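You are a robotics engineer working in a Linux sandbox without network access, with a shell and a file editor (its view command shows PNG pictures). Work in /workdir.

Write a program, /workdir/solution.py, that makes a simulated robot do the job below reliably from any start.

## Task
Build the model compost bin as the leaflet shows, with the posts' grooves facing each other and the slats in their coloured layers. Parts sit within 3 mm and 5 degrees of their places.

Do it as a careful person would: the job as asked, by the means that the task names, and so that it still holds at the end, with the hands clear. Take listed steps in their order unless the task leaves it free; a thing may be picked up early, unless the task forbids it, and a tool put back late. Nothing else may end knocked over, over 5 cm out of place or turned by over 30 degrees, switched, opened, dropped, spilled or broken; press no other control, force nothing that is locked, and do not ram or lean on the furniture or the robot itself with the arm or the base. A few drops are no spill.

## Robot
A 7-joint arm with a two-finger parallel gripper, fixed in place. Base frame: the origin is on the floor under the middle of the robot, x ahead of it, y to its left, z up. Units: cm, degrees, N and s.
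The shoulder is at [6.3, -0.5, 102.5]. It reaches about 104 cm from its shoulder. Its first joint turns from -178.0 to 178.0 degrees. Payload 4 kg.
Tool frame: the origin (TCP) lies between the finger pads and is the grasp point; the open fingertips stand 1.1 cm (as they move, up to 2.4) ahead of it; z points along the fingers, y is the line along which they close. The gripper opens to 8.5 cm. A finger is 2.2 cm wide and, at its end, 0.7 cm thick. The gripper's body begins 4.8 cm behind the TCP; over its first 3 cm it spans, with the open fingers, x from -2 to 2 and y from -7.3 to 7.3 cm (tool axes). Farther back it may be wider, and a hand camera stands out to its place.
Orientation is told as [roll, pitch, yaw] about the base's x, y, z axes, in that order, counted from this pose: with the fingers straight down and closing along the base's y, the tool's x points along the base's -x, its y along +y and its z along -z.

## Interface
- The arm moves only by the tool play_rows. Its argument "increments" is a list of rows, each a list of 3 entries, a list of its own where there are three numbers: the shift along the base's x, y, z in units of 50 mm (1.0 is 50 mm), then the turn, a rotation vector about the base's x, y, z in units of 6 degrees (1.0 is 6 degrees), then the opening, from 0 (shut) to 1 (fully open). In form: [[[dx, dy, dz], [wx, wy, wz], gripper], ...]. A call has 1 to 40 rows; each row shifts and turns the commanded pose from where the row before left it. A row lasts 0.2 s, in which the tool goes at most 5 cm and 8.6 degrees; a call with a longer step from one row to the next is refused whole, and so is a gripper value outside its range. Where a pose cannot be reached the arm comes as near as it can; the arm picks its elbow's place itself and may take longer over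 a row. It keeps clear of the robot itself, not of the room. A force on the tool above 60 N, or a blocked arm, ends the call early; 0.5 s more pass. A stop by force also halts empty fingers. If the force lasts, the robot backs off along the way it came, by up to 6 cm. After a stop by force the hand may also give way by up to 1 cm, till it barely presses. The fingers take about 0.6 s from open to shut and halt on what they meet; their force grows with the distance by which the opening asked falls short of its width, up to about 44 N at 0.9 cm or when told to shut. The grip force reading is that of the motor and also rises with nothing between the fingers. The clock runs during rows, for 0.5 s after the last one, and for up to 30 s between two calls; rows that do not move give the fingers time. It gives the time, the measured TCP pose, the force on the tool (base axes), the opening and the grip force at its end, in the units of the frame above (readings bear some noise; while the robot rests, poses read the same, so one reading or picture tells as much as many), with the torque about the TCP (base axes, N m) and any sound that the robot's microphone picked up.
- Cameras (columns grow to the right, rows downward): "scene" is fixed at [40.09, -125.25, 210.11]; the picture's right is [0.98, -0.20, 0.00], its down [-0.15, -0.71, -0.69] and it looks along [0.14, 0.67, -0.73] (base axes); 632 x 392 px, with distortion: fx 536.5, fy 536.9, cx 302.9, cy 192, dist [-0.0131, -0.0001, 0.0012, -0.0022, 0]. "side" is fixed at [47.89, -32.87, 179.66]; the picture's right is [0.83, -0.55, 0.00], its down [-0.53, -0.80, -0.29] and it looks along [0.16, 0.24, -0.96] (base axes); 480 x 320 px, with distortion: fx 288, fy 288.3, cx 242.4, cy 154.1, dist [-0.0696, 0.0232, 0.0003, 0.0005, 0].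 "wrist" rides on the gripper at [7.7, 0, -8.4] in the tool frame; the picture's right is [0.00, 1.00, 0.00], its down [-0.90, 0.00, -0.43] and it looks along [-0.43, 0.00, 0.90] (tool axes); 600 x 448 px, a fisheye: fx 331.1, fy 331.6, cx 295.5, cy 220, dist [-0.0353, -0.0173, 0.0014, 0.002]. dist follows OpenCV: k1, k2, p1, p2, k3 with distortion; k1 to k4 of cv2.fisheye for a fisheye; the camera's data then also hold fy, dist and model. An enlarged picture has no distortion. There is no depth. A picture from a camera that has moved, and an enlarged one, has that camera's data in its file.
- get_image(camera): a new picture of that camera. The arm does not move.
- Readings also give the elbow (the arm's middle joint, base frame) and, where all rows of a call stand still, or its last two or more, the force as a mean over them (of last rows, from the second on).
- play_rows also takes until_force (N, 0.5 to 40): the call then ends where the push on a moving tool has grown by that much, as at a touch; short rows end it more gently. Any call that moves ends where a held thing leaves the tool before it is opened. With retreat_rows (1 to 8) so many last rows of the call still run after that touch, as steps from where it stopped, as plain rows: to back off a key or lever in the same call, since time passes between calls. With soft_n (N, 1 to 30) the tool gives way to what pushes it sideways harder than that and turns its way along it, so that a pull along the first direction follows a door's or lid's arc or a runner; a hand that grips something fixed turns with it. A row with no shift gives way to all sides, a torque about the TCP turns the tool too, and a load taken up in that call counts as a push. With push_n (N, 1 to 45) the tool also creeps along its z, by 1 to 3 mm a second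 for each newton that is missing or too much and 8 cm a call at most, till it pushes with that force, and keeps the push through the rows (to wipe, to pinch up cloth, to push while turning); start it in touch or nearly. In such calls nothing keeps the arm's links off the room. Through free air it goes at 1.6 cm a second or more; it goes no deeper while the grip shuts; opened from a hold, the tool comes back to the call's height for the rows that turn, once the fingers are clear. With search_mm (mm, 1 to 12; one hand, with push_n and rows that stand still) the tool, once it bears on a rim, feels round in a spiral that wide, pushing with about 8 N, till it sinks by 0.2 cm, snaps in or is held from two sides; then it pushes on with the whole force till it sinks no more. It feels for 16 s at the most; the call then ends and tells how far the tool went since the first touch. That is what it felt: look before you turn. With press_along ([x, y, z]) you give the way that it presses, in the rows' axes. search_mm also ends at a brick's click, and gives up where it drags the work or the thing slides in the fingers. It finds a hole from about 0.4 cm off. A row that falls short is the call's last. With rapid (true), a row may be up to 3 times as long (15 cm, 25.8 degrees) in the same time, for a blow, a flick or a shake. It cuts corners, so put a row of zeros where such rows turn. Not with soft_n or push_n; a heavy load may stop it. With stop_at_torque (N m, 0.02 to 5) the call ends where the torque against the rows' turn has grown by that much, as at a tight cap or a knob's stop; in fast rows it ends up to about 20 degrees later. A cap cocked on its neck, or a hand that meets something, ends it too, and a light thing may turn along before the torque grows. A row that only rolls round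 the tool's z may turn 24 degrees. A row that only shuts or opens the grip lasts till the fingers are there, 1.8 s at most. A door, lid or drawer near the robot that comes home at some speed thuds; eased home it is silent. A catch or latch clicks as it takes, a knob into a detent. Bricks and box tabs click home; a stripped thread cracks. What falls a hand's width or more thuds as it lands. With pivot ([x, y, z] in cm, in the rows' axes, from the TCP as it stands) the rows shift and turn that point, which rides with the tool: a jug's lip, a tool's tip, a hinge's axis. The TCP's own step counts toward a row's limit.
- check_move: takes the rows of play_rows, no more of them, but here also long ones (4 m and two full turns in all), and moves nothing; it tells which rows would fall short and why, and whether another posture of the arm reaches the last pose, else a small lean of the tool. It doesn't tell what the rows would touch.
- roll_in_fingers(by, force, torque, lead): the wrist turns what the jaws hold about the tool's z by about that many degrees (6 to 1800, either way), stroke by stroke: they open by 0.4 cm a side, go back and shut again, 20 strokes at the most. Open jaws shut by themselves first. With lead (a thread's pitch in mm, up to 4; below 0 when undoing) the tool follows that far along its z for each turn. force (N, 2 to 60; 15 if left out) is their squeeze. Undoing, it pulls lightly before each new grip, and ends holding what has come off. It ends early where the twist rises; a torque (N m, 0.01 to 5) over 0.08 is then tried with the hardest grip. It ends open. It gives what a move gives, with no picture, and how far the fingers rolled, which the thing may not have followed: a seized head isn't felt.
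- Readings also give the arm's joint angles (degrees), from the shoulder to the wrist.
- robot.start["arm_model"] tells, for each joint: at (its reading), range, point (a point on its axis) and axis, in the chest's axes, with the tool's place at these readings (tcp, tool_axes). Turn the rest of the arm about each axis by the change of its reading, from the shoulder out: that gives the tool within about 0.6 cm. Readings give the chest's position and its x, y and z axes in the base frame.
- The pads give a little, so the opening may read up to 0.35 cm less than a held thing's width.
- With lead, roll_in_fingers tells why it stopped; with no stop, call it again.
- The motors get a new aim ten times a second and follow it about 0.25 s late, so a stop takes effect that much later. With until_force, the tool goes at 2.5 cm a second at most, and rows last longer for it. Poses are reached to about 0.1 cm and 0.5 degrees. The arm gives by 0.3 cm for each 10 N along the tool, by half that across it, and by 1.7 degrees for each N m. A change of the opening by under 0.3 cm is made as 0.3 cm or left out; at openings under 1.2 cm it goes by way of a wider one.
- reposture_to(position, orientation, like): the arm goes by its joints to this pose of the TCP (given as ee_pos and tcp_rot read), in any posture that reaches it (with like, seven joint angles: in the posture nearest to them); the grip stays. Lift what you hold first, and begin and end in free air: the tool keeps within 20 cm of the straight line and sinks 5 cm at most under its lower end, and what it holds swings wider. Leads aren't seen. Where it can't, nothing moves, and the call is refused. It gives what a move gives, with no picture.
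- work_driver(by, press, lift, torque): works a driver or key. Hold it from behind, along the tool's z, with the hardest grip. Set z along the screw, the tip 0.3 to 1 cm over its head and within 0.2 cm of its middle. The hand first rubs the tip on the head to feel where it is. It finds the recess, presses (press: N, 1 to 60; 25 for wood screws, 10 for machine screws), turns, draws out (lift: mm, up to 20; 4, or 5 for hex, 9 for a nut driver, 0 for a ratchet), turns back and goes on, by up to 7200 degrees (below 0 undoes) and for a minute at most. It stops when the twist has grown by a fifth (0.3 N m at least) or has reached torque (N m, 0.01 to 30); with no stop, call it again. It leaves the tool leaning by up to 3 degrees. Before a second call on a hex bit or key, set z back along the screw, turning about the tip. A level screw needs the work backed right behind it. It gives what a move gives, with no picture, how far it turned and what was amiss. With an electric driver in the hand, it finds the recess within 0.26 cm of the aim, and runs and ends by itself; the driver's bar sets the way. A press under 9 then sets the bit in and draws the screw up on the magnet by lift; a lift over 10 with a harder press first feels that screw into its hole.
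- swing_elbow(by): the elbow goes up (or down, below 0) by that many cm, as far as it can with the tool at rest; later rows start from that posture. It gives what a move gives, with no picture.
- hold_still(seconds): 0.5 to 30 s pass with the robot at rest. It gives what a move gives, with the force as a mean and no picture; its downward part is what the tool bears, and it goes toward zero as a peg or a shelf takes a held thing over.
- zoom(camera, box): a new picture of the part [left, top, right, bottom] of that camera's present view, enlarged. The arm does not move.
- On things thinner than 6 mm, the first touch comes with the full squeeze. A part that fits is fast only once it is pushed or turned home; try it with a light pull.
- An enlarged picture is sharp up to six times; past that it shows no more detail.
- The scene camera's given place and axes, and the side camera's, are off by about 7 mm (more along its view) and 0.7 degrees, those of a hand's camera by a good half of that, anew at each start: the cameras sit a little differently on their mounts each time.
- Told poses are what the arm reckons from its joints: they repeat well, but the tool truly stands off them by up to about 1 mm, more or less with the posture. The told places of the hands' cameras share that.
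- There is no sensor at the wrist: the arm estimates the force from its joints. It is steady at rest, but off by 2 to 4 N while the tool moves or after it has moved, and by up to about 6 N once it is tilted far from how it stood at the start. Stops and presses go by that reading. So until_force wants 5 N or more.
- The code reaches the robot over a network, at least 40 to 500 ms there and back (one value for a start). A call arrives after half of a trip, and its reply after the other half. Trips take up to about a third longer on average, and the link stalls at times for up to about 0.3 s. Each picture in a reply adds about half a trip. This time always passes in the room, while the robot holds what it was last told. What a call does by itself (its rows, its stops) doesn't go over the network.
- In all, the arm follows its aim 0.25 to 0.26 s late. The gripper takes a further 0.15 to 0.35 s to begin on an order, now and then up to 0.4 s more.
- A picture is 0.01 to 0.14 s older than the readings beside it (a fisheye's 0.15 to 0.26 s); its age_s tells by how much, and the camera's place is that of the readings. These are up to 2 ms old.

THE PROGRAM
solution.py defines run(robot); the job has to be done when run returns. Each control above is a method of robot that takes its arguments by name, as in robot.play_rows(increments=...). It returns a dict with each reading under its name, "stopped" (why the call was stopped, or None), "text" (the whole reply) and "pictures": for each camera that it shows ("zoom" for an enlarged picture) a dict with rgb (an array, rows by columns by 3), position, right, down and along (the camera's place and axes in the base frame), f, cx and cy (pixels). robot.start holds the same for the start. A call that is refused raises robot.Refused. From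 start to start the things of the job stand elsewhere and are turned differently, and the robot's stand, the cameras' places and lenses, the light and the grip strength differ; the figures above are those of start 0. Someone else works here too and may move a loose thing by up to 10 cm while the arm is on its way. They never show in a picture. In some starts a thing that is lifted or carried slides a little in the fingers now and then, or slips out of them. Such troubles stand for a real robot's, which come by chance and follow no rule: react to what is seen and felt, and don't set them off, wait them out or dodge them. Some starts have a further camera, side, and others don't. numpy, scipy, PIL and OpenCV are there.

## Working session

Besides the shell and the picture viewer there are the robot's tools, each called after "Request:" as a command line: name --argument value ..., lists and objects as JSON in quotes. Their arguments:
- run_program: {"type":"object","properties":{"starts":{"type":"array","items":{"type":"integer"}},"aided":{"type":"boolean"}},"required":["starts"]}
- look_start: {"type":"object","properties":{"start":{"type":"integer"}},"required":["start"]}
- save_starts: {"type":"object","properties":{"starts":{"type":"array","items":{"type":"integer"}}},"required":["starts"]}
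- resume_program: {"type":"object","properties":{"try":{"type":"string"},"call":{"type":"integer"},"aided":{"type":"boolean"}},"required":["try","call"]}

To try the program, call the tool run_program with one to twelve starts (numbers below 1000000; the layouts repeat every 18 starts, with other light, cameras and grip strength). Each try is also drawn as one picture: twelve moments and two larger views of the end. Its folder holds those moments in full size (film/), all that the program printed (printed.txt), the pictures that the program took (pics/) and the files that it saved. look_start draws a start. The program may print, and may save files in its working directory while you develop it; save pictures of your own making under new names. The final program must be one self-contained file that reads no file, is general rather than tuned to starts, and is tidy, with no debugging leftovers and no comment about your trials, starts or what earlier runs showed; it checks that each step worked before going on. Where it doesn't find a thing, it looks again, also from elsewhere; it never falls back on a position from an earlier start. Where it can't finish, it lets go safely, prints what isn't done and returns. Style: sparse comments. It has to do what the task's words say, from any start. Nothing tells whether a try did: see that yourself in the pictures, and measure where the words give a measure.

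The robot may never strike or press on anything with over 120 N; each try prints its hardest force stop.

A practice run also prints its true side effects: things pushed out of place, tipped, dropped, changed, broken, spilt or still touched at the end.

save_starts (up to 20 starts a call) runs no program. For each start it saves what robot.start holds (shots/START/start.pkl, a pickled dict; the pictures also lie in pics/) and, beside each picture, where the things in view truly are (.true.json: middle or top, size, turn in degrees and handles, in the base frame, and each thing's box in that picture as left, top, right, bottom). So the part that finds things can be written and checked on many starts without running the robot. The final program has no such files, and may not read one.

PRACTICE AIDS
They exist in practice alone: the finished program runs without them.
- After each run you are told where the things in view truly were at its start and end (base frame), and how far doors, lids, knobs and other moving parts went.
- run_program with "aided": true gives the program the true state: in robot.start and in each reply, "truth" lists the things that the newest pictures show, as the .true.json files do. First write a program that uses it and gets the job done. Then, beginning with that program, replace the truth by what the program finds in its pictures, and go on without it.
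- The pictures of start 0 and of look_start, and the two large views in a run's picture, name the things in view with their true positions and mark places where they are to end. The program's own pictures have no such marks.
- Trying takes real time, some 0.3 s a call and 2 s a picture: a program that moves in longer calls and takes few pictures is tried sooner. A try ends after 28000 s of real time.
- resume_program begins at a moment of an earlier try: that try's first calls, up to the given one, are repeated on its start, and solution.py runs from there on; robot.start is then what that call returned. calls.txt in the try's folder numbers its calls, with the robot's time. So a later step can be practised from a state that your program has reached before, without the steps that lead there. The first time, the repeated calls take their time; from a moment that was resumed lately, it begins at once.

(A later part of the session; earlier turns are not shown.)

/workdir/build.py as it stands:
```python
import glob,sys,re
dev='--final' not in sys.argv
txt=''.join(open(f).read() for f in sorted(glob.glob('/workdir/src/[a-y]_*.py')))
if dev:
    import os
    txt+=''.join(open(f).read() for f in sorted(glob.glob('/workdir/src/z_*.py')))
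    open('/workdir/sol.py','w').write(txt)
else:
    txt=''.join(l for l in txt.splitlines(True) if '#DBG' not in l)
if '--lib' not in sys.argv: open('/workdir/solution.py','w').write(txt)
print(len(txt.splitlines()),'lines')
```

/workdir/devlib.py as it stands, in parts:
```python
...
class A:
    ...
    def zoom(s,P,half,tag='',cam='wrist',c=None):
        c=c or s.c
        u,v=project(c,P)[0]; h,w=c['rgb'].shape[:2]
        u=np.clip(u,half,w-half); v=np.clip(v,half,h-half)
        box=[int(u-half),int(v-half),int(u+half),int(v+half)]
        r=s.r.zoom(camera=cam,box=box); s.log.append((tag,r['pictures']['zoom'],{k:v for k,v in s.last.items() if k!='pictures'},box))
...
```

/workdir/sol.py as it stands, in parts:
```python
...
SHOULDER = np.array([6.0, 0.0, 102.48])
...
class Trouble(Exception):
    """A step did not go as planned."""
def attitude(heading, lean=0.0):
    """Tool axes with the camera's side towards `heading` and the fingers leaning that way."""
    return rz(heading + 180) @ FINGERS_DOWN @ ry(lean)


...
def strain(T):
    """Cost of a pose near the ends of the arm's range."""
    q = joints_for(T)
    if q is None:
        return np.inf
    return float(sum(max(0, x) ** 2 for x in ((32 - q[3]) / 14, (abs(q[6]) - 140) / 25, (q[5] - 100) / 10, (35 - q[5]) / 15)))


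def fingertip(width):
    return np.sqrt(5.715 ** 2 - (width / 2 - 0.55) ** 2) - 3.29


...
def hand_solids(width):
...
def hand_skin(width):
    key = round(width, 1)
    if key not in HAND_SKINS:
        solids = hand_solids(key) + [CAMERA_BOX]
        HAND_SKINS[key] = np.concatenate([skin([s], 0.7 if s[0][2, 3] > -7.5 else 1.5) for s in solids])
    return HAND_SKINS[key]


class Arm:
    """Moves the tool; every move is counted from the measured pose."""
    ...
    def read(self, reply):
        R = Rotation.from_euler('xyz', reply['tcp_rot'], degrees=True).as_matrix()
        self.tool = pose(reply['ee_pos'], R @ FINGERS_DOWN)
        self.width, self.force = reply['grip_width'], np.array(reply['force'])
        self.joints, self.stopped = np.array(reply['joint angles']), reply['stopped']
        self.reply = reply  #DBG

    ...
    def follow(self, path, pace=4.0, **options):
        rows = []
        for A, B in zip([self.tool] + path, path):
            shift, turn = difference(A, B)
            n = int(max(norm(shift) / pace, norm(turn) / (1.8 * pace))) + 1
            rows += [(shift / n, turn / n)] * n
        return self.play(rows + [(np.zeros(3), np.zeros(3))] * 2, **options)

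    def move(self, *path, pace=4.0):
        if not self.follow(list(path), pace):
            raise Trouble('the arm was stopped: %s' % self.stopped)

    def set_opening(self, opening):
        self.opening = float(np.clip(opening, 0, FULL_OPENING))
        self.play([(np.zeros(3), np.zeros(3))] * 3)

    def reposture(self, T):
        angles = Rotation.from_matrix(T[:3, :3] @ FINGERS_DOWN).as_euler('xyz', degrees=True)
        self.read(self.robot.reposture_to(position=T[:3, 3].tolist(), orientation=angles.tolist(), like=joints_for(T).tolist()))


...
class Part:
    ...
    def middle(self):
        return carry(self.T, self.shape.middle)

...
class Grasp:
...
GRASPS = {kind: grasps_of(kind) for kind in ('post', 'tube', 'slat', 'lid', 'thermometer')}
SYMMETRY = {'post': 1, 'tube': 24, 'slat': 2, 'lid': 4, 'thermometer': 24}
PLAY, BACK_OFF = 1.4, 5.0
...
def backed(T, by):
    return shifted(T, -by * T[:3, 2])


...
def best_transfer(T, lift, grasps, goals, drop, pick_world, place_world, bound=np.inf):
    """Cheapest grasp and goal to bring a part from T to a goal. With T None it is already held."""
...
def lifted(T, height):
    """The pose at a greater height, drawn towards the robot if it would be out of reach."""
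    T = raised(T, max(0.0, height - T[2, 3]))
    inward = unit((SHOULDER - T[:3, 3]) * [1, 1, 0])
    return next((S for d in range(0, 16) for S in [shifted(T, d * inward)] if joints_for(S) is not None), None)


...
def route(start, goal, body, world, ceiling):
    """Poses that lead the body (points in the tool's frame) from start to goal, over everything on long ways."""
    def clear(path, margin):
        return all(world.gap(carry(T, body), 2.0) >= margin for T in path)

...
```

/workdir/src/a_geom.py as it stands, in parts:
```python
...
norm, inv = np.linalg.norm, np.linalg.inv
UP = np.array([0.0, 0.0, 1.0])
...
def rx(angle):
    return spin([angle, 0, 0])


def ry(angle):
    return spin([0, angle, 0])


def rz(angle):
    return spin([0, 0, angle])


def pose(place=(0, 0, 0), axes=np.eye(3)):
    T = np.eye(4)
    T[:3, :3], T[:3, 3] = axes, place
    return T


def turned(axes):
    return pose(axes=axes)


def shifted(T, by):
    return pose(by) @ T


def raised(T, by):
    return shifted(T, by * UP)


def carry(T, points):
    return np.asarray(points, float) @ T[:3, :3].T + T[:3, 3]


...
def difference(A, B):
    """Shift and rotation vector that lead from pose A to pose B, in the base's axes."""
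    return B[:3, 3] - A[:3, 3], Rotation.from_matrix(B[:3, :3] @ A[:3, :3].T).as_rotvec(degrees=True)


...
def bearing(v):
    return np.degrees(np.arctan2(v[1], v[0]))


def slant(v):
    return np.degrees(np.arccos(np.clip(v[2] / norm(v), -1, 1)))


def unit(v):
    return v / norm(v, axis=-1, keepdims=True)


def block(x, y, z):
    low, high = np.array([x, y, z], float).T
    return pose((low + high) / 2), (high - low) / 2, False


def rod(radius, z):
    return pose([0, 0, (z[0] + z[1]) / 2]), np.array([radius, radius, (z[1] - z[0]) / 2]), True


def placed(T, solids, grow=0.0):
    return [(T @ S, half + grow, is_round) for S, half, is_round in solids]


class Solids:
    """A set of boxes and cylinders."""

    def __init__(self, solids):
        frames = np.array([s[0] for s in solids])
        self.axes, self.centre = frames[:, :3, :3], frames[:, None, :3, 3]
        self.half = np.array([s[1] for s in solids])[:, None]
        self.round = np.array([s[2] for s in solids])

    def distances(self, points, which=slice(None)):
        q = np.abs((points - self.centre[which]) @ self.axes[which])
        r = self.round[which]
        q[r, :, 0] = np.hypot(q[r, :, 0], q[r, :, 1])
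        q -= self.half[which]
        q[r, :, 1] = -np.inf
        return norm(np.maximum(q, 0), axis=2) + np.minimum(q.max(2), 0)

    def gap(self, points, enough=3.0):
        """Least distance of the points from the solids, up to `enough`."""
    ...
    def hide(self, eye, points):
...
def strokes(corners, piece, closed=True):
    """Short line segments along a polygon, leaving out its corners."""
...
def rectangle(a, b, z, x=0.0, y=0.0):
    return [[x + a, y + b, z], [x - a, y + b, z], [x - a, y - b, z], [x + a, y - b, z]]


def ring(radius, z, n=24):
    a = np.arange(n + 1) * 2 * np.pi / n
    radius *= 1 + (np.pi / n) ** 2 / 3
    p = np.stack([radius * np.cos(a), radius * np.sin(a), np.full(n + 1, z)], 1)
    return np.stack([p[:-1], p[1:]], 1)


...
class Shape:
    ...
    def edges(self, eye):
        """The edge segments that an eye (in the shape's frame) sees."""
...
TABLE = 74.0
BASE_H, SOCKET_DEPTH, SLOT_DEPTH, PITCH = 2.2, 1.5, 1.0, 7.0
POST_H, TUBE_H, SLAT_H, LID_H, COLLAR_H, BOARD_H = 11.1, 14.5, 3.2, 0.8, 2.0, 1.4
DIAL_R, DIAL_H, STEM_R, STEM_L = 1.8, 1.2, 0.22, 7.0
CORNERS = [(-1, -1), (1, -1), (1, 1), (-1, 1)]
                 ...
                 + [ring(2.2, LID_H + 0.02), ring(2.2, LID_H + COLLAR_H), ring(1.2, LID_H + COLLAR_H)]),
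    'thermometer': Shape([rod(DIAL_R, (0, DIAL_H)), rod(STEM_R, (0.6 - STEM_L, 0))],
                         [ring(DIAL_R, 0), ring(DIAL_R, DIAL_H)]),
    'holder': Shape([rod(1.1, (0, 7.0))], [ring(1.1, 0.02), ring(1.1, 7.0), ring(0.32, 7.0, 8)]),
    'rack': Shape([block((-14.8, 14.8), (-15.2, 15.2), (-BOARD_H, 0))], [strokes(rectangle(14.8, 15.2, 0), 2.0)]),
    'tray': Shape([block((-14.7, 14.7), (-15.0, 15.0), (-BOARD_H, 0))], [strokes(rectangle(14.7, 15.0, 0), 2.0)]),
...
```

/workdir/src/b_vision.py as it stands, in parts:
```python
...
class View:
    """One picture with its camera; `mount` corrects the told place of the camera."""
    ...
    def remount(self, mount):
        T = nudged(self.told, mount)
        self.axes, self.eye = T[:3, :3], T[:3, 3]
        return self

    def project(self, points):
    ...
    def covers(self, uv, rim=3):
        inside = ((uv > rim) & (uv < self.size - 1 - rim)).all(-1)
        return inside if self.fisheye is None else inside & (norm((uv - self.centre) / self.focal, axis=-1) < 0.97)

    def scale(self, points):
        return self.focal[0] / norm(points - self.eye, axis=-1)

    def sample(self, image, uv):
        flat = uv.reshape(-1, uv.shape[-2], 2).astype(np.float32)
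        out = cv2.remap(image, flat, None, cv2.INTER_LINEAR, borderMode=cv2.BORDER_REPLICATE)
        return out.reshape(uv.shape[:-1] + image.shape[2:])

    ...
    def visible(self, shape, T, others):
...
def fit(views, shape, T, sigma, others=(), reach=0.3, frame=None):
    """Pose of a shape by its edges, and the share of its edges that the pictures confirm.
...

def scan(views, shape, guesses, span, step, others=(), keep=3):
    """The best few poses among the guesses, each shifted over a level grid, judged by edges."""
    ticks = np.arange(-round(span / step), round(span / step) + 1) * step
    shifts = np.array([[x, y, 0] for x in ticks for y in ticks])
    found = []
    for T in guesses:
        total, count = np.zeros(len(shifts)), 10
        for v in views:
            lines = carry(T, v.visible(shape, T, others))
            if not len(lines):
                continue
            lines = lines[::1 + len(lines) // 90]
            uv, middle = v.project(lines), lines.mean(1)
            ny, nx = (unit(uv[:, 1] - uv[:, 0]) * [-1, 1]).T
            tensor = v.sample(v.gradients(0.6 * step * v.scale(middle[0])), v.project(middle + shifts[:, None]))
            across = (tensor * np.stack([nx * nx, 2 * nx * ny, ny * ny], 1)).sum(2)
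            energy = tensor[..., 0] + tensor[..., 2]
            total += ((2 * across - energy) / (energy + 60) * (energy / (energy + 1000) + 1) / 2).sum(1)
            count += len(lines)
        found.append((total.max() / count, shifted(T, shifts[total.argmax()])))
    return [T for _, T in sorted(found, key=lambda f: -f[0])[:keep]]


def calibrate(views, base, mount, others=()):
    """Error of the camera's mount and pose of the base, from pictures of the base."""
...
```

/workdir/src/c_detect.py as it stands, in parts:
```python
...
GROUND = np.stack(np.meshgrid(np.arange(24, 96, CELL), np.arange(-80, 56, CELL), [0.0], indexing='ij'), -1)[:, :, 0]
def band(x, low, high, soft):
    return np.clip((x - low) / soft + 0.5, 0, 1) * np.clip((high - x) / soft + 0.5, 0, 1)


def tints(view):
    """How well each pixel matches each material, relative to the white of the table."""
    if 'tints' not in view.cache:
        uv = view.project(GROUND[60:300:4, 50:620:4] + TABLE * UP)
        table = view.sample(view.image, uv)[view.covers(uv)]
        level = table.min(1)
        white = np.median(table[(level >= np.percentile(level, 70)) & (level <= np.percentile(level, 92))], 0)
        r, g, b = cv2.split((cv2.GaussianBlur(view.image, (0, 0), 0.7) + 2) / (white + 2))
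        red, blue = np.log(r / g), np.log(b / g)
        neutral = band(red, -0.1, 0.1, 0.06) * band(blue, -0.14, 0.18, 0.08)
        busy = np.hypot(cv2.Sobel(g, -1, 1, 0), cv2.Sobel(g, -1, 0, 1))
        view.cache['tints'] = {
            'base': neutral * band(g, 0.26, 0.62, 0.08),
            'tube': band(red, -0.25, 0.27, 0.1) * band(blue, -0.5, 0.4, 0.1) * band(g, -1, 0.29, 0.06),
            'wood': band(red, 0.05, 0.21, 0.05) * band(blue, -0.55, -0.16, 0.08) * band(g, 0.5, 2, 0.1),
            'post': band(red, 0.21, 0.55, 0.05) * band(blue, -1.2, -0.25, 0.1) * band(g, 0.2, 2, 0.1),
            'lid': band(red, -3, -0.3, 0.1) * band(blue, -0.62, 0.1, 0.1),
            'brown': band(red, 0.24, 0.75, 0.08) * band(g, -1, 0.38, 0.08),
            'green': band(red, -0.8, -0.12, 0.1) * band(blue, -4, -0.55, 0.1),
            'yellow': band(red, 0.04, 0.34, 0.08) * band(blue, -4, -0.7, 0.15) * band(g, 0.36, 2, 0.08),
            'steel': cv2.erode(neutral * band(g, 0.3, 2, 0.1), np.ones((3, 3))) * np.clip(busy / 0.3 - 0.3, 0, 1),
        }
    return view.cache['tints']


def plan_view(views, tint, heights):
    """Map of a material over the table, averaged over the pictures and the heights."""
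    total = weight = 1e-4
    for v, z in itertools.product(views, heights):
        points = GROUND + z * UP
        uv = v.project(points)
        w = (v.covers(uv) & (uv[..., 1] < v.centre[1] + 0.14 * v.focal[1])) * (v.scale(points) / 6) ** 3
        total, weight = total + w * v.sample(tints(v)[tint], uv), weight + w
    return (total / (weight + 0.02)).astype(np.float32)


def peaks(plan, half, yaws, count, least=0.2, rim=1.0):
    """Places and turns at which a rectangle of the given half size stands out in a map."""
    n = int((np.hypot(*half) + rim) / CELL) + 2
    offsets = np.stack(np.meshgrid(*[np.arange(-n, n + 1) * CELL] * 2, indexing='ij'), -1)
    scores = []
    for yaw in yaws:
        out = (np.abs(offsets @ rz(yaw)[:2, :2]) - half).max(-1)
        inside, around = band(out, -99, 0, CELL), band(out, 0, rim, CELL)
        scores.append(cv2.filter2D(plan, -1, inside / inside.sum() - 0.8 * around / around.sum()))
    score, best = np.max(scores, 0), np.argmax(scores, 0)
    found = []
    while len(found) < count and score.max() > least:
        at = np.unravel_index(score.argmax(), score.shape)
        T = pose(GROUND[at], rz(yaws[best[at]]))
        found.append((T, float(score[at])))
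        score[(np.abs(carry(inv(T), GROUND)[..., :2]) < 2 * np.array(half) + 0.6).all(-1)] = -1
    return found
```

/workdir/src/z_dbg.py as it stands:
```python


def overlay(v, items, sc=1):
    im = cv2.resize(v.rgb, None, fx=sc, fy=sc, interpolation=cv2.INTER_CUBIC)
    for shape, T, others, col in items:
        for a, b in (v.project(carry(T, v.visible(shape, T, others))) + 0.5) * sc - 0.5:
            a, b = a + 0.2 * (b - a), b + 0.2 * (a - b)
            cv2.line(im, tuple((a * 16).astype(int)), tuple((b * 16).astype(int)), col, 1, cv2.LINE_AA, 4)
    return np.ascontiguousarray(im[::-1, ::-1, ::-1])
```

```bash
cd /workdir && python - <<'EOF'
s=open('src/a_geom.py').read()
s=s.replace("""    'rack': Shape(""","""    'socket': Shape([block((-1, 1), (-1, 1), (-1, -0.5))], [strokes(rectangle(1.25, 1.25, 0), 0.35)]),
    'hole': Shape([rod(0.5, (-1, -0.9))], [ring(1.15, 0)]),
    'slot': Shape([block((-6, 6), (-0.2, 0.2), (-1, -0.5))], [strokes(rectangle(6.4, 0.35, 0), 0.4)]),
    'rack': Shape(""")
s=s.replace("Shape([rod(0.5, (-1, -0.9))]","Shape([block((-0.5, 0.5), (-0.5, 0.5), (-1, -0.5))]")
open('src/a_geom.py','w').write(s)
s=open('src/b_vision.py').read()
s=s.replace('''def scan(views, shape, guesses, span, step, others=(), keep=3):
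    """The best few poses among the guesses, each shifted over a level grid, judged by edges."""
    ticks = np.arange(-round(span / step), round(span / step) + 1) * step
    shifts = np.array([[x, y, 0] for x in ticks for y in ticks])''','''def scan(views, shape, guesses, span, step, others=(), keep=3, plane=np.eye(3)[:2]):
    """The best few poses among the guesses, each shifted over a grid in a plane, judged by edges."""
    ticks = np.arange(-round(span / step), round(span / step) + 1) * step
    shifts = np.array(list(itertools.product(ticks, ticks))) @ plane''')
open('src/b_vision.py','w').write(s)
s=open('src/c_detect.py').read()
a=s.index("def plan_view"); b=s.index("def peaks")
s=s[:a]+'''def plan_view(views, tint, heights):
    """Map of a material over the table: where the pictures agree on it at the given heights."""
    total = weight = 1e-4
    for v, z in itertools.product(views, heights):
        if z not in v.cache:
            uv = v.project(GROUND + z * UP).astype(np.float32)
            free = v.covers(uv) & (uv[..., 1] < v.centre[1] + 0.14 * v.focal[1])
            v.cache[z] = uv, (free * (v.scale(GROUND + z * UP) / 6) ** 3).astype(np.float32)
        uv, w = v.cache[z]
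        total, weight = total + w * np.sqrt(v.sample(tints(v)[tint], uv)), weight + w
    return ((total / (weight + 0.02)) ** 2).astype(np.float32)


'''+s[b:]
s=s.replace("if z not in v.cache:","if ('plan', z) not in v.cache:").replace("v.cache[z]","v.cache['plan', z]")
s=s.replace("        view.cache['tints'] = {","        steady = view.covers(np.stack(np.meshgrid(*map(np.arange, view.size)), -1), 6)\n        view.cache['tints'] = {")
s=s.replace("'steel': cv2.erode(neutral * band(g, 0.3, 2, 0.1), np.ones((3, 3))) * np.clip(busy / 0.3 - 0.3, 0, 1),","'steel': cv2.blur(cv2.erode(neutral * band(g, 0.3, 2, 0.1) * steady, np.ones((3, 3)))\n                              * np.clip(busy / 0.3 - 0.3, 0, 1), (7, 7)).clip(0, 1),")
open('src/c_detect.py','w').write(s)
EOF
cat > src/f_scene.py <<'EOF'


# ---------------------------------------------------------------- looking at the table

STANDING = np.array([0.6, 0.6, 0.06, 0.3, 0.3, 6.0])
FREE = np.array([1.0, 1.0, 1.0, 10.0, 10.0, 10.0])
IN_HAND = np.array([0.5, 0.04, 0.5, 0.5, 5.0, 0.5])
FLAT = ('base', 'rack', 'tray')
COLOURS = ('brown', 'green', 'yellow')
MARKS = {
    'post': np.array(rectangle(1.4, 1.4, POST_H) + rectangle(0.7, 0.7, POST_H)),
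    'tube': ring(1.25, TUBE_H, 8)[:, 0],
    'slat': strokes(rectangle(6.6, 0.4, SLAT_H), 1.5)[:, 0],
    'lid': np.r_[ring(2.3, LID_H + COLLAR_H, 12)[:, 0], strokes(rectangle(8.8, 8.8, LID_H), 6)[:, 0]],
    'thermometer': np.r_[ring(DIAL_R, DIAL_H / 2, 8)[:, 0], np.outer([-2, -4, -6, -7], UP)],
    'socket': strokes(rectangle(1.5, 1.5, 0), 1.0)[:, 0],
    'hole': ring(1.4, 0, 12)[:, 0],
    'slot': strokes(rectangle(6.6, 0.5, 0), 1.5)[:, 0],
}


def marks(part):
    return carry(part.T, MARKS[part.kind])


def over(part, points, margin=0.0):
    """Whether points lie above a flat part."""
    return (np.abs(carry(inv(part.T), points)[..., :2]) < part.shape.solids[0][1][:2] + margin).all(-1)


class Scene:
    """The robot's knowledge of the table, and the means to refresh it."""

    def __init__(self, robot):
        self.robot, self.arm = robot, Arm(robot)
        self.mount, self.calibrated = np.zeros(6), False
        self.lens = View(robot.start['pictures']['wrist'], self.mount)
        self.camera = inv(self.arm.tool) @ self.lens.told
        self.base, self.fixtures, self.loose, self.built = None, [], [], {}
        self.held = self.grip = None

    def parts(self):
        return [p for p in [self.base, *self.fixtures, *self.loose, *self.built.values()] if p and p is not self.held]

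    def screens(self, *without):
        return [s for p in self.parts() if p not in without for s in p.solids(0.03 if p.kind in FLAT else 0.08)]

    def world(self, *without, parts=None):
        """Everything the hand must avoid; the leaflet stands behind the boards."""
        parts = self.parts() if parts is None else parts
        solids = [block((20, 130), (-100, 100), (60, TABLE))]
        back = max([carry(p.T, p.shape.skin)[:, 0].max() for p in parts if p.kind in FLAT], default=80.0)
        solids += placed(pose([back + 3, 0, TABLE], ry(-48)), [block((0, 40), (-45, 40), (-20, 0))])
        return Solids(solids + [s for p in parts if p not in without
                                for s in p.solids(0.25 if p.kind in ('post', 'tube', 'holder') else 0.0)])

    def body(self):
        points = hand_skin(self.arm.width)
        return np.r_[points, carry(self.grip, self.held.shape.skin)] if self.held else points

    def travel(self, goal):
        ceiling = max([carry(p.T, p.shape.skin)[:, 2].max() for p in self.parts()] + [TABLE + 14]) + 2.5
        path = route(self.arm.tool, goal, self.body(), self.world(), ceiling)
        if path is None:
            raise Trouble('no clear way for the arm')
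        self.arm.move(*path, pace=3.0 if self.held else 4.5)
        if abs(self.arm.joints[2]) > 12 and self.world().gap(carry(goal, self.body())) > 1.5:
            log('   elbow', self.arm.joints)  #DBG
            self.arm.reposture(goal)
            self.arm.move(goal)

    def in_the_way(self, tool, with_load=True):
        load = placed(tool @ self.grip, self.held.shape.solids, 0.08) if self.held and with_load else []
        return placed(tool, hand_solids(self.arm.width), 0.1) + load

    def lens_at(self, tool):
        self.lens.told = tool @ self.camera
        return self.lens.remount(self.mount)

    def picture(self, points=None, margin=0.8, with_load=True):
        """A picture of the hand camera, enlarged round the points if there are any."""
        if points is None:
            shot = self.robot.get_image(camera='wrist')['pictures']['wrist']
        else:
            lens = self.lens_at(self.arm.tool)
            uv = np.clip(lens.project(points), 0, lens.size)
            half = np.clip(np.ptp(uv, axis=0).max() / 2 + margin * lens.scale(points).max(), 50, lens.size.min() / 2 - 1)
            centre = np.clip((uv.min(0) + uv.max(0)) / 2, half, lens.size - half)
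            box = [int(x) for x in np.r_[centre - half, centre + half]]
            shot = self.robot.zoom(camera='wrist', box=box)['pictures']['zoom']
        keep_shot(shot, self)  #DBG
        return View(shot, self.mount, self.arm.tool, self.in_the_way(self.arm.tool, with_load))

    def facing(self, point, axes, distance, side=0.0):
        """The tool pose that has the point in the middle of the free part of the picture."""
        return pose(point - axes @ (self.camera[:3, 3] + [-0.19 * distance, side, 0.98 * distance]), axes)

    def views_of(self, points, stances, margin=0.8):
        """Enlarged pictures from stances given as heading (from the robot's), lean, side step and distance."""
        centre, world, views = points.mean(0), self.world(), []
        for heading, lean, side, distance in stances:
            for less, more in itertools.product((0, 10, 20), (0, -3, 3, -6)):
                turn = bearing(centre - SHOULDER) + heading
                T = self.facing(centre, attitude(turn, lean + less * np.cos(np.radians(heading))), distance + more, side)
                if strain(T) < 2 and world.gap(carry(T, self.body())) > 2.5:
                    self.travel(T)
                    views.append(self.picture(points, margin))
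                    break
        return views

    def vantage(self, tool, landmarks, skip=0):
        """A pose near `tool`, turned like it, from which the landmarks are in plain view."""
        points = np.concatenate([marks(p) for p in landmarks]) + 0.12 * UP
        ahead, body, world = unit(np.cross(tool[:3, 1], tool[:3, 2]) * [1, 1, 0]), self.body(), self.world()
        axes, screens = np.stack([ahead, np.cross(UP, ahead), UP]), self.screens(*landmarks)
        steps = itertools.product((0, -4, 4, -8, -13), (0, 3.5, -3.5, 7, -7, 12, -12, 18, -18), (2.5, 5, 8, 11, 15, 20))
        found = []
        for step in sorted(steps, key=norm):
            if len(found) > skip and norm(step) / 40 > sorted(f[0] for f in found)[skip]:
                break
            T = shifted(tool, np.array(step) @ axes)
            if strain(T) > 3.5:
                continue
            lens = self.lens_at(T)
            hidden = ~lens.covers(lens.project(points), 12) | Solids(screens + self.in_the_way(T)).hide(lens.eye, points)
            cost = norm(step) / 40 + 2.5 * hidden.mean() + (max(0, slant(lens.eye - points.mean(0)) - 20) / 40) ** 2
            if world.gap(carry(T, body)) > 1.8:
                found.append((cost, T))
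        if len(found) <= skip:
            raise Trouble('no place to look from')
        return sorted(found, key=lambda f: f[0])[skip][1]

    def refit(self, part, views, span=0.6, turns=(0,), sigma=None):
        """Best pose of a part near its believed one, and how well the pictures confirm it."""
        others = self.screens(part, *[p for p in self.parts() if p.kind in FLAT and part.kind in ('socket', 'hole', 'slot')])
        frame = (lambda T: pose(carry(T, MARKS[part.kind]).mean(0))) if part.kind in MARKS else (lambda T: None)
        sigma = sigma if sigma is not None else STANDING if part.upright else FREE
        guesses = [part.T @ turned(rz(a)) for a in turns]
        step = max(0.05, span / 12)
        guesses = [part.T] + scan(views, part.shape, guesses, span, step, others, min(4, len(guesses)))
        T, share = max((fit(views, part.shape, T, sigma, others, 2.5 * step, frame(T)) for T in guesses), key=lambda f: f[1])
        show('refit ' + part.name, views, part.shape, part.T, T, others, share)  #DBG
        return T, share

    def measure(self, part):
        """Updates a part from an enlarged picture; returns how far it was off, or None if it is not there."""
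        views = [self.picture(marks(part), 1.2)]
        turns = range(0, 360, 90) if part.kind == 'post' and part in self.loose else (0,)
        T, share = self.refit(part, views, turns=turns)
        if share < 0.55:
            T, share = self.refit(part, views, 1.5, [a + b for a in turns for b in range(-12, 13, 3)])
        if share < 0.55:
            return None
        shift, turn = difference(part.T, T)
        part.T = T
        return norm(shift) + norm(turn) / 10

    def inspect(self, tool, landmarks):
        """Measures the landmarks from near a tool pose, if need be from a second place."""
        for skip in (0, 6):
            self.travel(self.vantage(tool, landmarks, skip))
            changes = [self.measure(p) for p in landmarks]
            if None not in changes:
                return max(changes)
        raise Trouble('the %s is not where it was' % landmarks[changes.index(None)].name)

    def measure_grip(self):
        """Finds how the held part sits between the fingers."""
        part, tool = self.held, self.arm.tool
        if self.arm.width < 0.08:
            raise Trouble('the %s slipped out of the fingers' % part.name)
        T, lens = tool @ self.grip, self.lens_at(tool)
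        lens.hand = self.in_the_way(tool, False)
        points = carry(T, lens.visible(part.shape, T, ()).mean(1))
        views = [self.picture(points, 0.5, False)]
        pads = tool @ pose([0, 0, fingertip(self.arm.width) - 1.0])
        sigma = IN_HAND * ([1, 1, 1, 6, 1, 6] if part.kind in ('thermometer', 'lid') else 1)
        best = fit(views, part.shape, T, sigma, (), 0.15, pads)
        if best[1] < 0.75:
            guesses = [pads @ turned(ry(a)) @ inv(pads) @ T for a in np.arange(-24, 24.1, 1.5)]
            guesses = scan(views, part.shape, guesses, 1.3, 0.065, (), 5, tool[:3, [0, 2]].T)
            best = max([best] + [fit(views, part.shape, S, sigma, (), 0.15, pads) for S in guesses], key=lambda f: f[1])
        show('grip ' + part.name, views, part.shape, T, best[0], (), best[1], pads)  #DBG
        if best[1] < 0.45:
            raise Trouble('cannot see how the %s is held' % part.name)
        self.grip = inv(tool) @ best[0]

    def overview(self, aside=0.0):
        views = []
        for x, y, heading, lean in ((44, 30, 15, 14), (66, 26, 12, 22), (68, -8, -4, 22), (44, -8, -4, 14),
                                    (42, -44, -22, 14), (62, -42, -20, 22)):
            axes = attitude(heading, lean)
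            T = lifted(pose([x + aside, y + aside, TABLE + 46] - axes @ self.camera[:3, 3], axes), 0)
            if not self.base and not views:
                self.arm.move(raised(self.arm.tool, max(0, TABLE + 34 - self.arm.tool[2, 3])))
                self.arm.reposture(T)
            self.travel(T)
            views.append(self.picture())
        return views

    def confirm(self, kind, spots, height, views, count, colour=None, turns=(0,), span=0.6, least=0.5):
        """The best-fitting parts of a kind at the spots found by colour."""
        found = []
        for T, _ in spots:
            part = Part(kind, raised(T, height), colour)
            near = sorted(views, key=lambda v: norm(v.eye - part.middle))[:4]
            part.T, share = self.refit(part, near, span, turns)
            if share > least and all(norm(part.middle - p.middle) > 1.5 for p in self.parts() + [f[1] for f in found]):
                found.append((share, part))
        return [p for _, p in sorted(found, key=lambda f: -f[0])[:count]]

    def find_base(self, views):
        spots = peaks(plan_view(views, 'base', [TABLE + BASE_H]), (10, 10), range(0, 90, 3), 1, 0.3)
        if not spots:
            raise Trouble('the base is not in view')
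        T = raised(spots[0][0], TABLE + BASE_H)
        if not self.calibrated:
            self.base = Part('base', T)
            close = self.views_of(carry(T, rectangle(10, 10, 0)), [
                (0, 24, 0, 33), (0, 8, 9, 32), (75, 15, 0, 32), (135, -3, 0, 31), (0, 8, -9, 32), (-75, 15, 0, 32),
                (-135, -3, 0, 31)], 1.5)
            result = calibrate(close, T, self.mount)
            log('calibration', len(close), result and (result[0], result[1][:3, 3], bearing(result[1][:3, 0]), result[2]))  #DBG
            if result is None or result[2] > 0.04:
                raise Trouble('the base did not show well enough to calibrate the camera')
            self.mount, self.base.T, self.calibrated = result[0], result[1], True
            for v in views:
                v.remount(self.mount).cache.clear()
            return
        before = self.base.T
        T = min((T @ turned(rz(a)) for a in range(0, 360, 90)), key=lambda S: norm(difference(before, S)[1]))
        self.move_base(T)
        T, share = self.refit(self.base, views, 1.0, range(-4, 5, 2))
        if share < 0.4:
            self.move_base(before)
            raise Trouble('the base is not in view')
        self.move_base(T)

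    def move_base(self, T):
        for part in self.built.values():
            part.T = T @ inv(self.base.T) @ part.T
        self.base.T = T

    def missing(self, kind, colour=None):
        have = [p for p in self.loose + list(self.built.values()) if (p.kind, p.colour) == (kind, colour)]
        return (4 if kind in ('post', 'slat') else 1) - len(have)

    def survey(self, aside=0.0):
        """Finds everything anew, except the held part; what is built goes with the base."""
        views = self.overview(aside)
        self.find_base(views)
        self.fixtures, self.loose = [], [self.held] if self.held else []
        top, foot = TABLE + BOARD_H, TABLE + BOARD_H - SLOT_DEPTH
        wood = sum(plan_view(views, t, [top]) for t in ('wood', 'lid', 'post') + COLOURS).clip(0, 1)
        boards = sorted(peaks(wood, (14.8, 15.1), range(-45, 45, 3), 2, 0.4), key=lambda s: -s[0][1, 3])
        for kind, spot in zip(('rack', 'tray'), boards):
            self.fixtures += self.confirm(kind, [spot], top, views, 1, turns=range(-3, 4), span=1.0, least=0.25)
        zone = np.any([over(p, GROUND, 1.0) for p in self.fixtures] or [GROUND[..., 0] > 0], 0)

        def standing(tint, heights, half, yaws, count):
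            return peaks(plan_view(views, tint, heights) * zone, half, yaws, count + 2, 0.15) if count > 0 else []

        if self.missing('lid'):
            spots = peaks(plan_view(views, 'lid', [top + LID_H]), (8.7, 8.7), range(0, 90, 3), 1, 0.4)
            self.loose += self.confirm('lid', spots, top, views, 1, turns=range(-3, 4), span=1.0)
        n = self.missing('tube')
        spots = standing('tube', [top + h for h in (2, 5, 8, 11)], (0.9, 0.9), [0], n)
        self.loose += self.confirm('tube', spots, foot, views, n, least=0.4)
        n = self.missing('post')
        spots = standing('post', [top + h for h in (2, 5, 8)], (1.1, 1.1), [0], n + 1)
        self.loose += self.confirm('post', [s for s in spots], foot, views, n, turns=range(0, 360, 6), least=0.4)
        spots = [s for s in spots if all(norm((s[0][:3, 3] - p.middle)[:2]) > 3 for p in self.loose)]
        self.fixtures += self.confirm('holder', spots, top, views, 1, span=0.8, least=0.35)
        for colour in COLOURS:
            n = self.missing('slat', colour)
            spots = standing(colour, [top + 2], (6.35, 0.4), range(0, 180, 3), n)
            self.loose += self.confirm('slat', spots, foot, views, n, colour, range(-2, 3), least=0.4)
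        if self.missing('thermometer'):
            self.find_thermometer(views)
        show_all(self, views)  #DBG

    def floor(self, point):
        flats = [p for p in self.parts() if (p.kind in FLAT or p.kind == 'lid') and over(p, point)]
        return max([p.T[2, 3] + (LID_H if p.kind == 'lid' else 0) for p in flats], default=TABLE)

    def find_thermometer(self, views):
        zone = np.any([over(p, GROUND, 5.0) for p in self.parts() if p.kind in FLAT], 0)
        steel = plan_view(views, 'steel', [TABLE + 2]) + plan_view(views, 'steel', [TABLE + 3.3])
        spots = peaks(steel * zone * np.where(over(self.base, GROUND, 0.3), 0.3, 1.0), (1.6, 1.6), [0], 4, 0.01)
        log('steel', [(T[:2, 3], round(s, 2)) for T, s in spots])  #DBG
        for T, _ in spots:
            part = Part('thermometer', raised(T, self.floor(T[:3, 3]) + DIAL_R))
            if self.locate_thermometer(part):
                self.loose.append(part)
                return

    def locate_thermometer(self, part):
        """Pose of the thermometer, lying or standing on its dial, from the place of its head."""
        head, world, others = carry(part.T, DIAL_H / 2 * UP), self.world(part), self.screens(part)
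        views = self.views_of(head + ring(7.0, 0, 8)[:, 0], [(0, 22, 0, 25), (65, 0, 0, 25), (-65, 0, 0, 25)], 0)
        guesses = []
        for floor in {self.floor(head + d) for d in ring(1.5, 0, 8)[:, 0]}:
            guesses.append(pose([*head[:2], floor + DIAL_H], rx(180)))
            for heading, tilt in itertools.product(range(0, 360, 8), (14.5, 8, 2, -4, -10)):
                T = pose([*head[:2], floor + DIAL_R + 0.1], rz(heading) @ ry(90 - tilt)) @ pose(-DIAL_H / 2 * UP)
                if -0.6 < world.gap(carry(T, np.outer([-3, -4, -5, -6, -7], UP))) < 0.9:
                    guesses.append(T)
        guesses = scan(views, part.shape, guesses, 1.8, 0.15, others, 6)
        T, share = max((fit(views, part.shape, T, FREE, others, 0.4) for T in guesses), key=lambda f: f[1])
        show('thermometer', views, part.shape, guesses[0], T, others, share)  #DBG
        axis = T[:3, 2]
        part.T = pose(T[:3, 3], rz(bearing(axis)) @ ry(slant(axis)))
        return share > 0.45
EOF
cat > src/g_job.py <<'EOF'


# ---------------------------------------------------------------- picking and placing

class Site:
    """Where a part goes: the landmarks that fix the place, and how deep the part sinks in."""

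    def __init__(self, key, landmarks, goal, depth):
        self.key, self.landmarks, self.goal, self.depth = key, landmarks, goal, depth

    def goals(self, kind):
        n = SYMMETRY[kind]
        return [self.goal() @ turned(rz(360 * k / n)) for k in range(n)]


def upright_at(point, heading):
    return pose(point, rz(heading))


def recess(key, kind, T, depth):
    mouth = Part(kind, T)
    return Site(key, [mouth], lambda: upright_at(mouth.T[:3, 3] - depth * UP, bearing(mouth.T[:3, 0])), depth)


class Job(Scene):
    def site(self, key):
        kind, base = key[0], self.base.T
        level = base[2, 3]
        if kind == 'post':
            a, b = CORNERS[key[1]]
            return recess(key, 'socket', base @ pose([PITCH * a, PITCH * b, 0], rz(90 * key[1])), SOCKET_DEPTH)
        if kind == 'tube':
            return recess(key, 'hole', base, SOCKET_DEPTH)
        if kind == 'slat':
            posts = [self.built['post', k % 4] for k in (key[1], key[1] + 1)]

            def in_grooves():
                a, b = carry(posts[0].T, [0.8, 0, POST_H]), carry(posts[1].T, [0, 0.8, POST_H])
                return upright_at([*(a + b)[:2] / 2, level + SLAT_H * key[2]], bearing(b - a))

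            return Site(key, posts, in_grooves, POST_H - SOCKET_DEPTH - SLAT_H * key[2])
        tube = self.built['tube',]
        height, depth = (POST_H, TUBE_H - POST_H) if kind == 'lid' else (TUBE_H, STEM_L)
        return Site(key, [tube], lambda: upright_at(
            [*carry(tube.T, TUBE_H * UP)[:2], level - SOCKET_DEPTH + height], bearing(base[:3, 0])), depth)

    def lift_for(self, part):
        return 3.8 if part.kind == 'slat' else 2.5

    def transfer(self, part, site, bound=30.0):
        return best_transfer(part.T, self.lift_for(part), GRASPS[part.kind], site.goals(part.kind), site.depth,
                             self.world(part, parts=self.parts()).plus(part.solids()), self.world(part), bound)

    def pick(self, part, grasp):
        """Returns False, with the hand empty, if the part has to be planned for again."""
        arm = self.arm
        arm.set_opening(grasp.width + PLAY)
        if self.inspect(part.T @ grasp.G, [part]) > 1.0:
            return False
        at = part.T @ grasp.G
        self.travel(backed(at, BACK_OFF))
        for back in (0.3, 0.0):
            if not arm.follow([backed(at, back)], 0.5, until_force=12):
                arm.move(backed(at, BACK_OFF))
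                raise Trouble('the hand met something on the way to the %s' % part.name)
        log('  at grasp', np.r_[difference(at, arm.tool)])  #DBG
        arm.set_opening(0)
        log('  closed', arm.width, arm.reply['finger_force'], arm.force, np.r_[difference(at, arm.tool)])  #DBG
        if not max(0.1, grasp.width - 0.45) < arm.width < grasp.width + 0.25:
            arm.set_opening(grasp.width + PLAY)
            arm.move(backed(at, BACK_OFF))
            raise Trouble('the fingers missed the %s' % part.name)
        self.held, self.grip = part, inv(grasp.G)
        if not arm.follow([raised(at, self.lift_for(part))], 0.5, until_force=25):
            raise Trouble('the %s did not come up' % part.name)
        return True

    def place(self, site, goal):
        arm, part = self.arm, self.held
        for dx, dy in ((0, 0), (0, 0), (0, 0.05), (0, -0.05), (0.05, 0), (-0.05, 0)):
            self.inspect(raised(goal, site.depth) @ inv(self.grip), site.landmarks)
            self.measure_grip()
            goal = min(site.goals(part.kind), key=lambda T: norm(difference(T, goal)[1]))

            def tool(height):
                return raised(goal @ pose([dx, dy, 0]), height) @ inv(self.grip)

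            self.travel(tool(site.depth + 1.0))
            if self.lower(tool, site.depth):
                break
            arm.move(raised(arm.tool, site.depth + 1.5 - (arm.tool @ self.grip)[2, 3] + goal[2, 3]), pace=0.6)
        else:
            raise Trouble('the %s does not go in' % part.name)
        arm.set_opening(arm.width + 1.0)
        part.T, self.held = goal, None
        arm.move(raised(arm.tool, min(site.depth, 9.0) + 3 if part.kind == 'slat' else 4), pace=1.5)

    def lower(self, tool, depth):
        """Feels the held part in through the mouth and down to its seat."""
        arm = self.arm
        rest = None
        heights = [depth + 0.6, depth + 0.35, depth + 0.12, depth - 0.1, depth - 0.35, depth - 0.7]
        heights += list(np.arange(depth - 1.5, 0.4, -2.0)) + [0.25, 0.0, -0.25]
        for height in heights:
            free = arm.follow([tool(height)], 0.5, until_force=14)
            rest = arm.force if height > depth else rest
            log('    h %.2f' % height, np.r_[difference(tool(height), arm.tool)], arm.force - rest)  #DBG
            if not free or arm.force[2] - rest[2] > 5:
                return height < 0.2
        return True

    def fit_in(self, keys):
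        """Fits one loose part at the hardest of the open sites."""
        key = max(keys, key=lambda k: norm((self.site(k).goal()[:3, 3] - SHOULDER)[:2]))
        site, best = self.site(key), None
        colour = COLOURS[key[2]] if key[0] == 'slat' else None
        for part in sorted((p for p in self.loose if (p.kind, p.colour) == (key[0], colour)), key=lambda p: norm(p.middle[:2])):
            plan = self.transfer(part, site, best[0] if best else 30.0)
            best = plan + (part,) if plan else best
        if best is None:
            raise Trouble('no %s that the hand can take' % key[0])
        cost, grasp, goal, part = best
        log('==', key, part.name, part.T[:3, 3], 'cost %.1f' % cost, 'lean %.0f' % (180 - slant((goal @ grasp.G)[:3, 2])), 't', self.arm.reply['time_s'])  #DBG
        if self.pick(part, grasp):
            self.place(site, goal)
            self.loose.remove(part)
            self.built[key] = part
            self.inspect(goal @ grasp.G, [part])
            log('  placed', np.r_[difference(goal, part.T)])  #DBG

    def build(self):
        self.survey()
        for keys in ([('post', k) for k in range(4)], [('tube',)], *[[('slat', k, layer) for k in range(4)] for layer in range(3)],
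                     [('lid',)], [('thermometer',)]):
            while any(k not in self.built for k in keys):
                self.fit_in([k for k in keys if k not in self.built])


def run(robot):
    start_log()  #DBG
    job = Job(robot)
    try:
        job.build()
    except Trouble as trouble:
        print('Not done:', trouble)
    finally:  #DBG
        end_log(job)  #DBG
EOF
python - <<'EOF'
s=open('/workdir/src/a_geom.py').read()
s=s.replace("""    def __init__(self, solids):
        frames =""","""    def __init__(self, solids):
        self.solids = list(solids)
        frames =""").replace("""    def distances(self""","""    def plus(self, solids):
        return Solids(self.solids + solids)

    def distances(self""")
open('/workdir/src/a_geom.py','w').write(s)
EOF
cat >> src/z_dbg.py <<'EOF'


import os, pickle, time
np.set_printoptions(precision=2, suppress=True, linewidth=200)
DBG = dict(n=0, lines=[], shots=[], t0=time.time(), dir='.')


def start_log():
    DBG.update(n=0, lines=[], shots=[], t0=time.time())


def log(*a):
    DBG['lines'].append(' '.join(str(x) for x in a))
    with open(DBG['dir'] + '/log.txt', 'a') as f:
        f.write(DBG['lines'][-1] + '\n')


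def keep_shot(shot, scene):
    DBG['shots'].append(({k: v for k, v in shot.items() if k != 'rgb'}, scene.arm.tool, scene.arm.width))


def show(tag, views, shape, T0, T, others, share, frame=None):
    if views and views[0].fisheye is not None:
        log('  (%s share %.2f)' % (tag, share), T[:3, 3], '%.1f' % bearing(T[:3, 0]))
        return
    DBG['n'] += 1
    d = np.array(difference(T0, T))
    if frame is not None:
        M = inv(frame) @ T @ inv(T0) @ frame
        d = np.array(difference(np.eye(4), M))
    log('  [%03d] %s share %.2f' % (DBG['n'], tag, share), 'shot', len(DBG['shots']), T[:3, 3], '%.1f' % bearing(T[:3, 0]), 'moved', d.ravel())
    if views:
        im = np.hstack([overlay(v, [(shape, T, others, (255, 0, 0))]) for v in views])
        cv2.putText(im, '%03d %s %.2f' % (DBG['n'], tag, share), (4, 18), 0, 0.6, (255, 0, 255), 2)
        cv2.imwrite(DBG['dir'] + '/f%03d.jpg' % DBG['n'], im, [1, 88])


def show_all(scene, views):
    DBG['n'] += 1
    ims = [overlay(v, [(p.shape, p.T, scene.screens(p), (255, 0, 0)) for p in scene.parts()]) for v in views]
    cv2.imwrite(DBG['dir'] + '/f%03d.jpg' % DBG['n'], np.vstack([np.hstack(ims[:3]), np.hstack(ims[3:6])]), [1, 88])
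    log('  [%03d] survey' % DBG['n'], sorted(p.name for p in scene.parts()), 'real %.0f' % (time.time() - DBG['t0']))


def end_log(job):
    pickle.dump(dict(shots=DBG['shots'], mount=job.mount, camera=job.camera), open('dbg.pkl', 'wb'))
    print('built', len(job.built), 'real %.0f s' % (time.time() - DBG['t0']), 'sim', job.arm.reply['time_s'], 'pics', len(DBG['shots']))
EOF
python build.py && python -c "import sol"
```

```text
1240 lines
```

Request:
run_program --starts '[0]'

```text
start 0: the program ran to its end; ended at 323 s after 135 calls; force stops 0; side effects: none; picture: runs/007_start0/film.png
truly, at the start (base frame, cm): compost bin base middle [64.1, -9.5, 75.1], turned -94.0 degrees; brown slat middle [73.5, 11.0, 76.0], turned -90.0 degrees; brown slat middle [78.5, 11.0, 76.0], turned -90.0 degrees; brown slat middle [53.5, 11.0, 76.0], turned -90.0 degrees; brown slat middle [58.5, 11.0, 76.0], turned -90.0 degrees; green slat middle [58.5, 26.7, 76.0], turned -90.0 degrees; green slat middle [63.5, 26.7, 76.0], turned -90.0 degrees; green slat middle [68.5, 26.7, 76.0], turned -90.0 degrees; green slat middle [68.5, 11.0, 76.0], turned -90.0 degrees; yellow slat middle [53.5, 26.7, 76.0], turned -90.0 degrees; yellow slat middle [78.5, 26.7, 76.0], turned -90.0 degrees; yellow slat middle [63.5, 11.0, 76.0], turned -90.0 degrees; yellow slat middle [73.5, 26.7, 76.0], turned -90.0 degrees; grooved post middle [53.0, -26.0, 79.9], turned -3.0 degrees; grooved post middle [52.7, -32.8, 79.9], turned -93.0 degrees; grooved post middle [52.3, -39.6, 79.9], turned 177.0 degrees
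truly, at the end (base frame, cm): compost bin base middle [64.1, -9.5, 75.1], turned -94.0 degrees; brown slat middle [73.5, 11.0, 76.0], turned -90.0 degrees; brown slat middle [78.5, 11.0, 76.0], turned -90.0 degrees; brown slat middle [53.5, 11.0, 76.0], turned -90.0 degrees; brown slat middle [58.5, 11.0, 76.0], turned -90.0 degrees; green slat middle [58.5, 26.7, 76.0], turned -90.0 degrees; green slat middle [63.5, 26.7, 76.0], turned -90.0 degrees; green slat middle [68.5, 26.7, 76.0], turned -90.0 degrees; green slat middle [68.5, 11.0, 76.0], turned -90.0 degrees; yellow slat middle [53.5, 26.7, 76.0], turned -90.0 degrees; yellow slat middle [78.5, 26.7, 76.0], turned -90.0 degrees; yellow slat middle [63.5, 11.0, 76.0], turned -90.0 degrees; yellow slat middle [73.5, 26.7, 76.0], turned -90.0 degrees; grooved post middle [53.0, -26.0, 79.9], turned -3.0 degrees; grooved post middle [52.7, -32.8, 79.9], turned -93.0 degrees; grooved post middle [70.7, -16.9, 80.3], turned 86.0 degrees
Not done: the post is not where it was
built 2 real 264 s sim 322.3 pics 32
```

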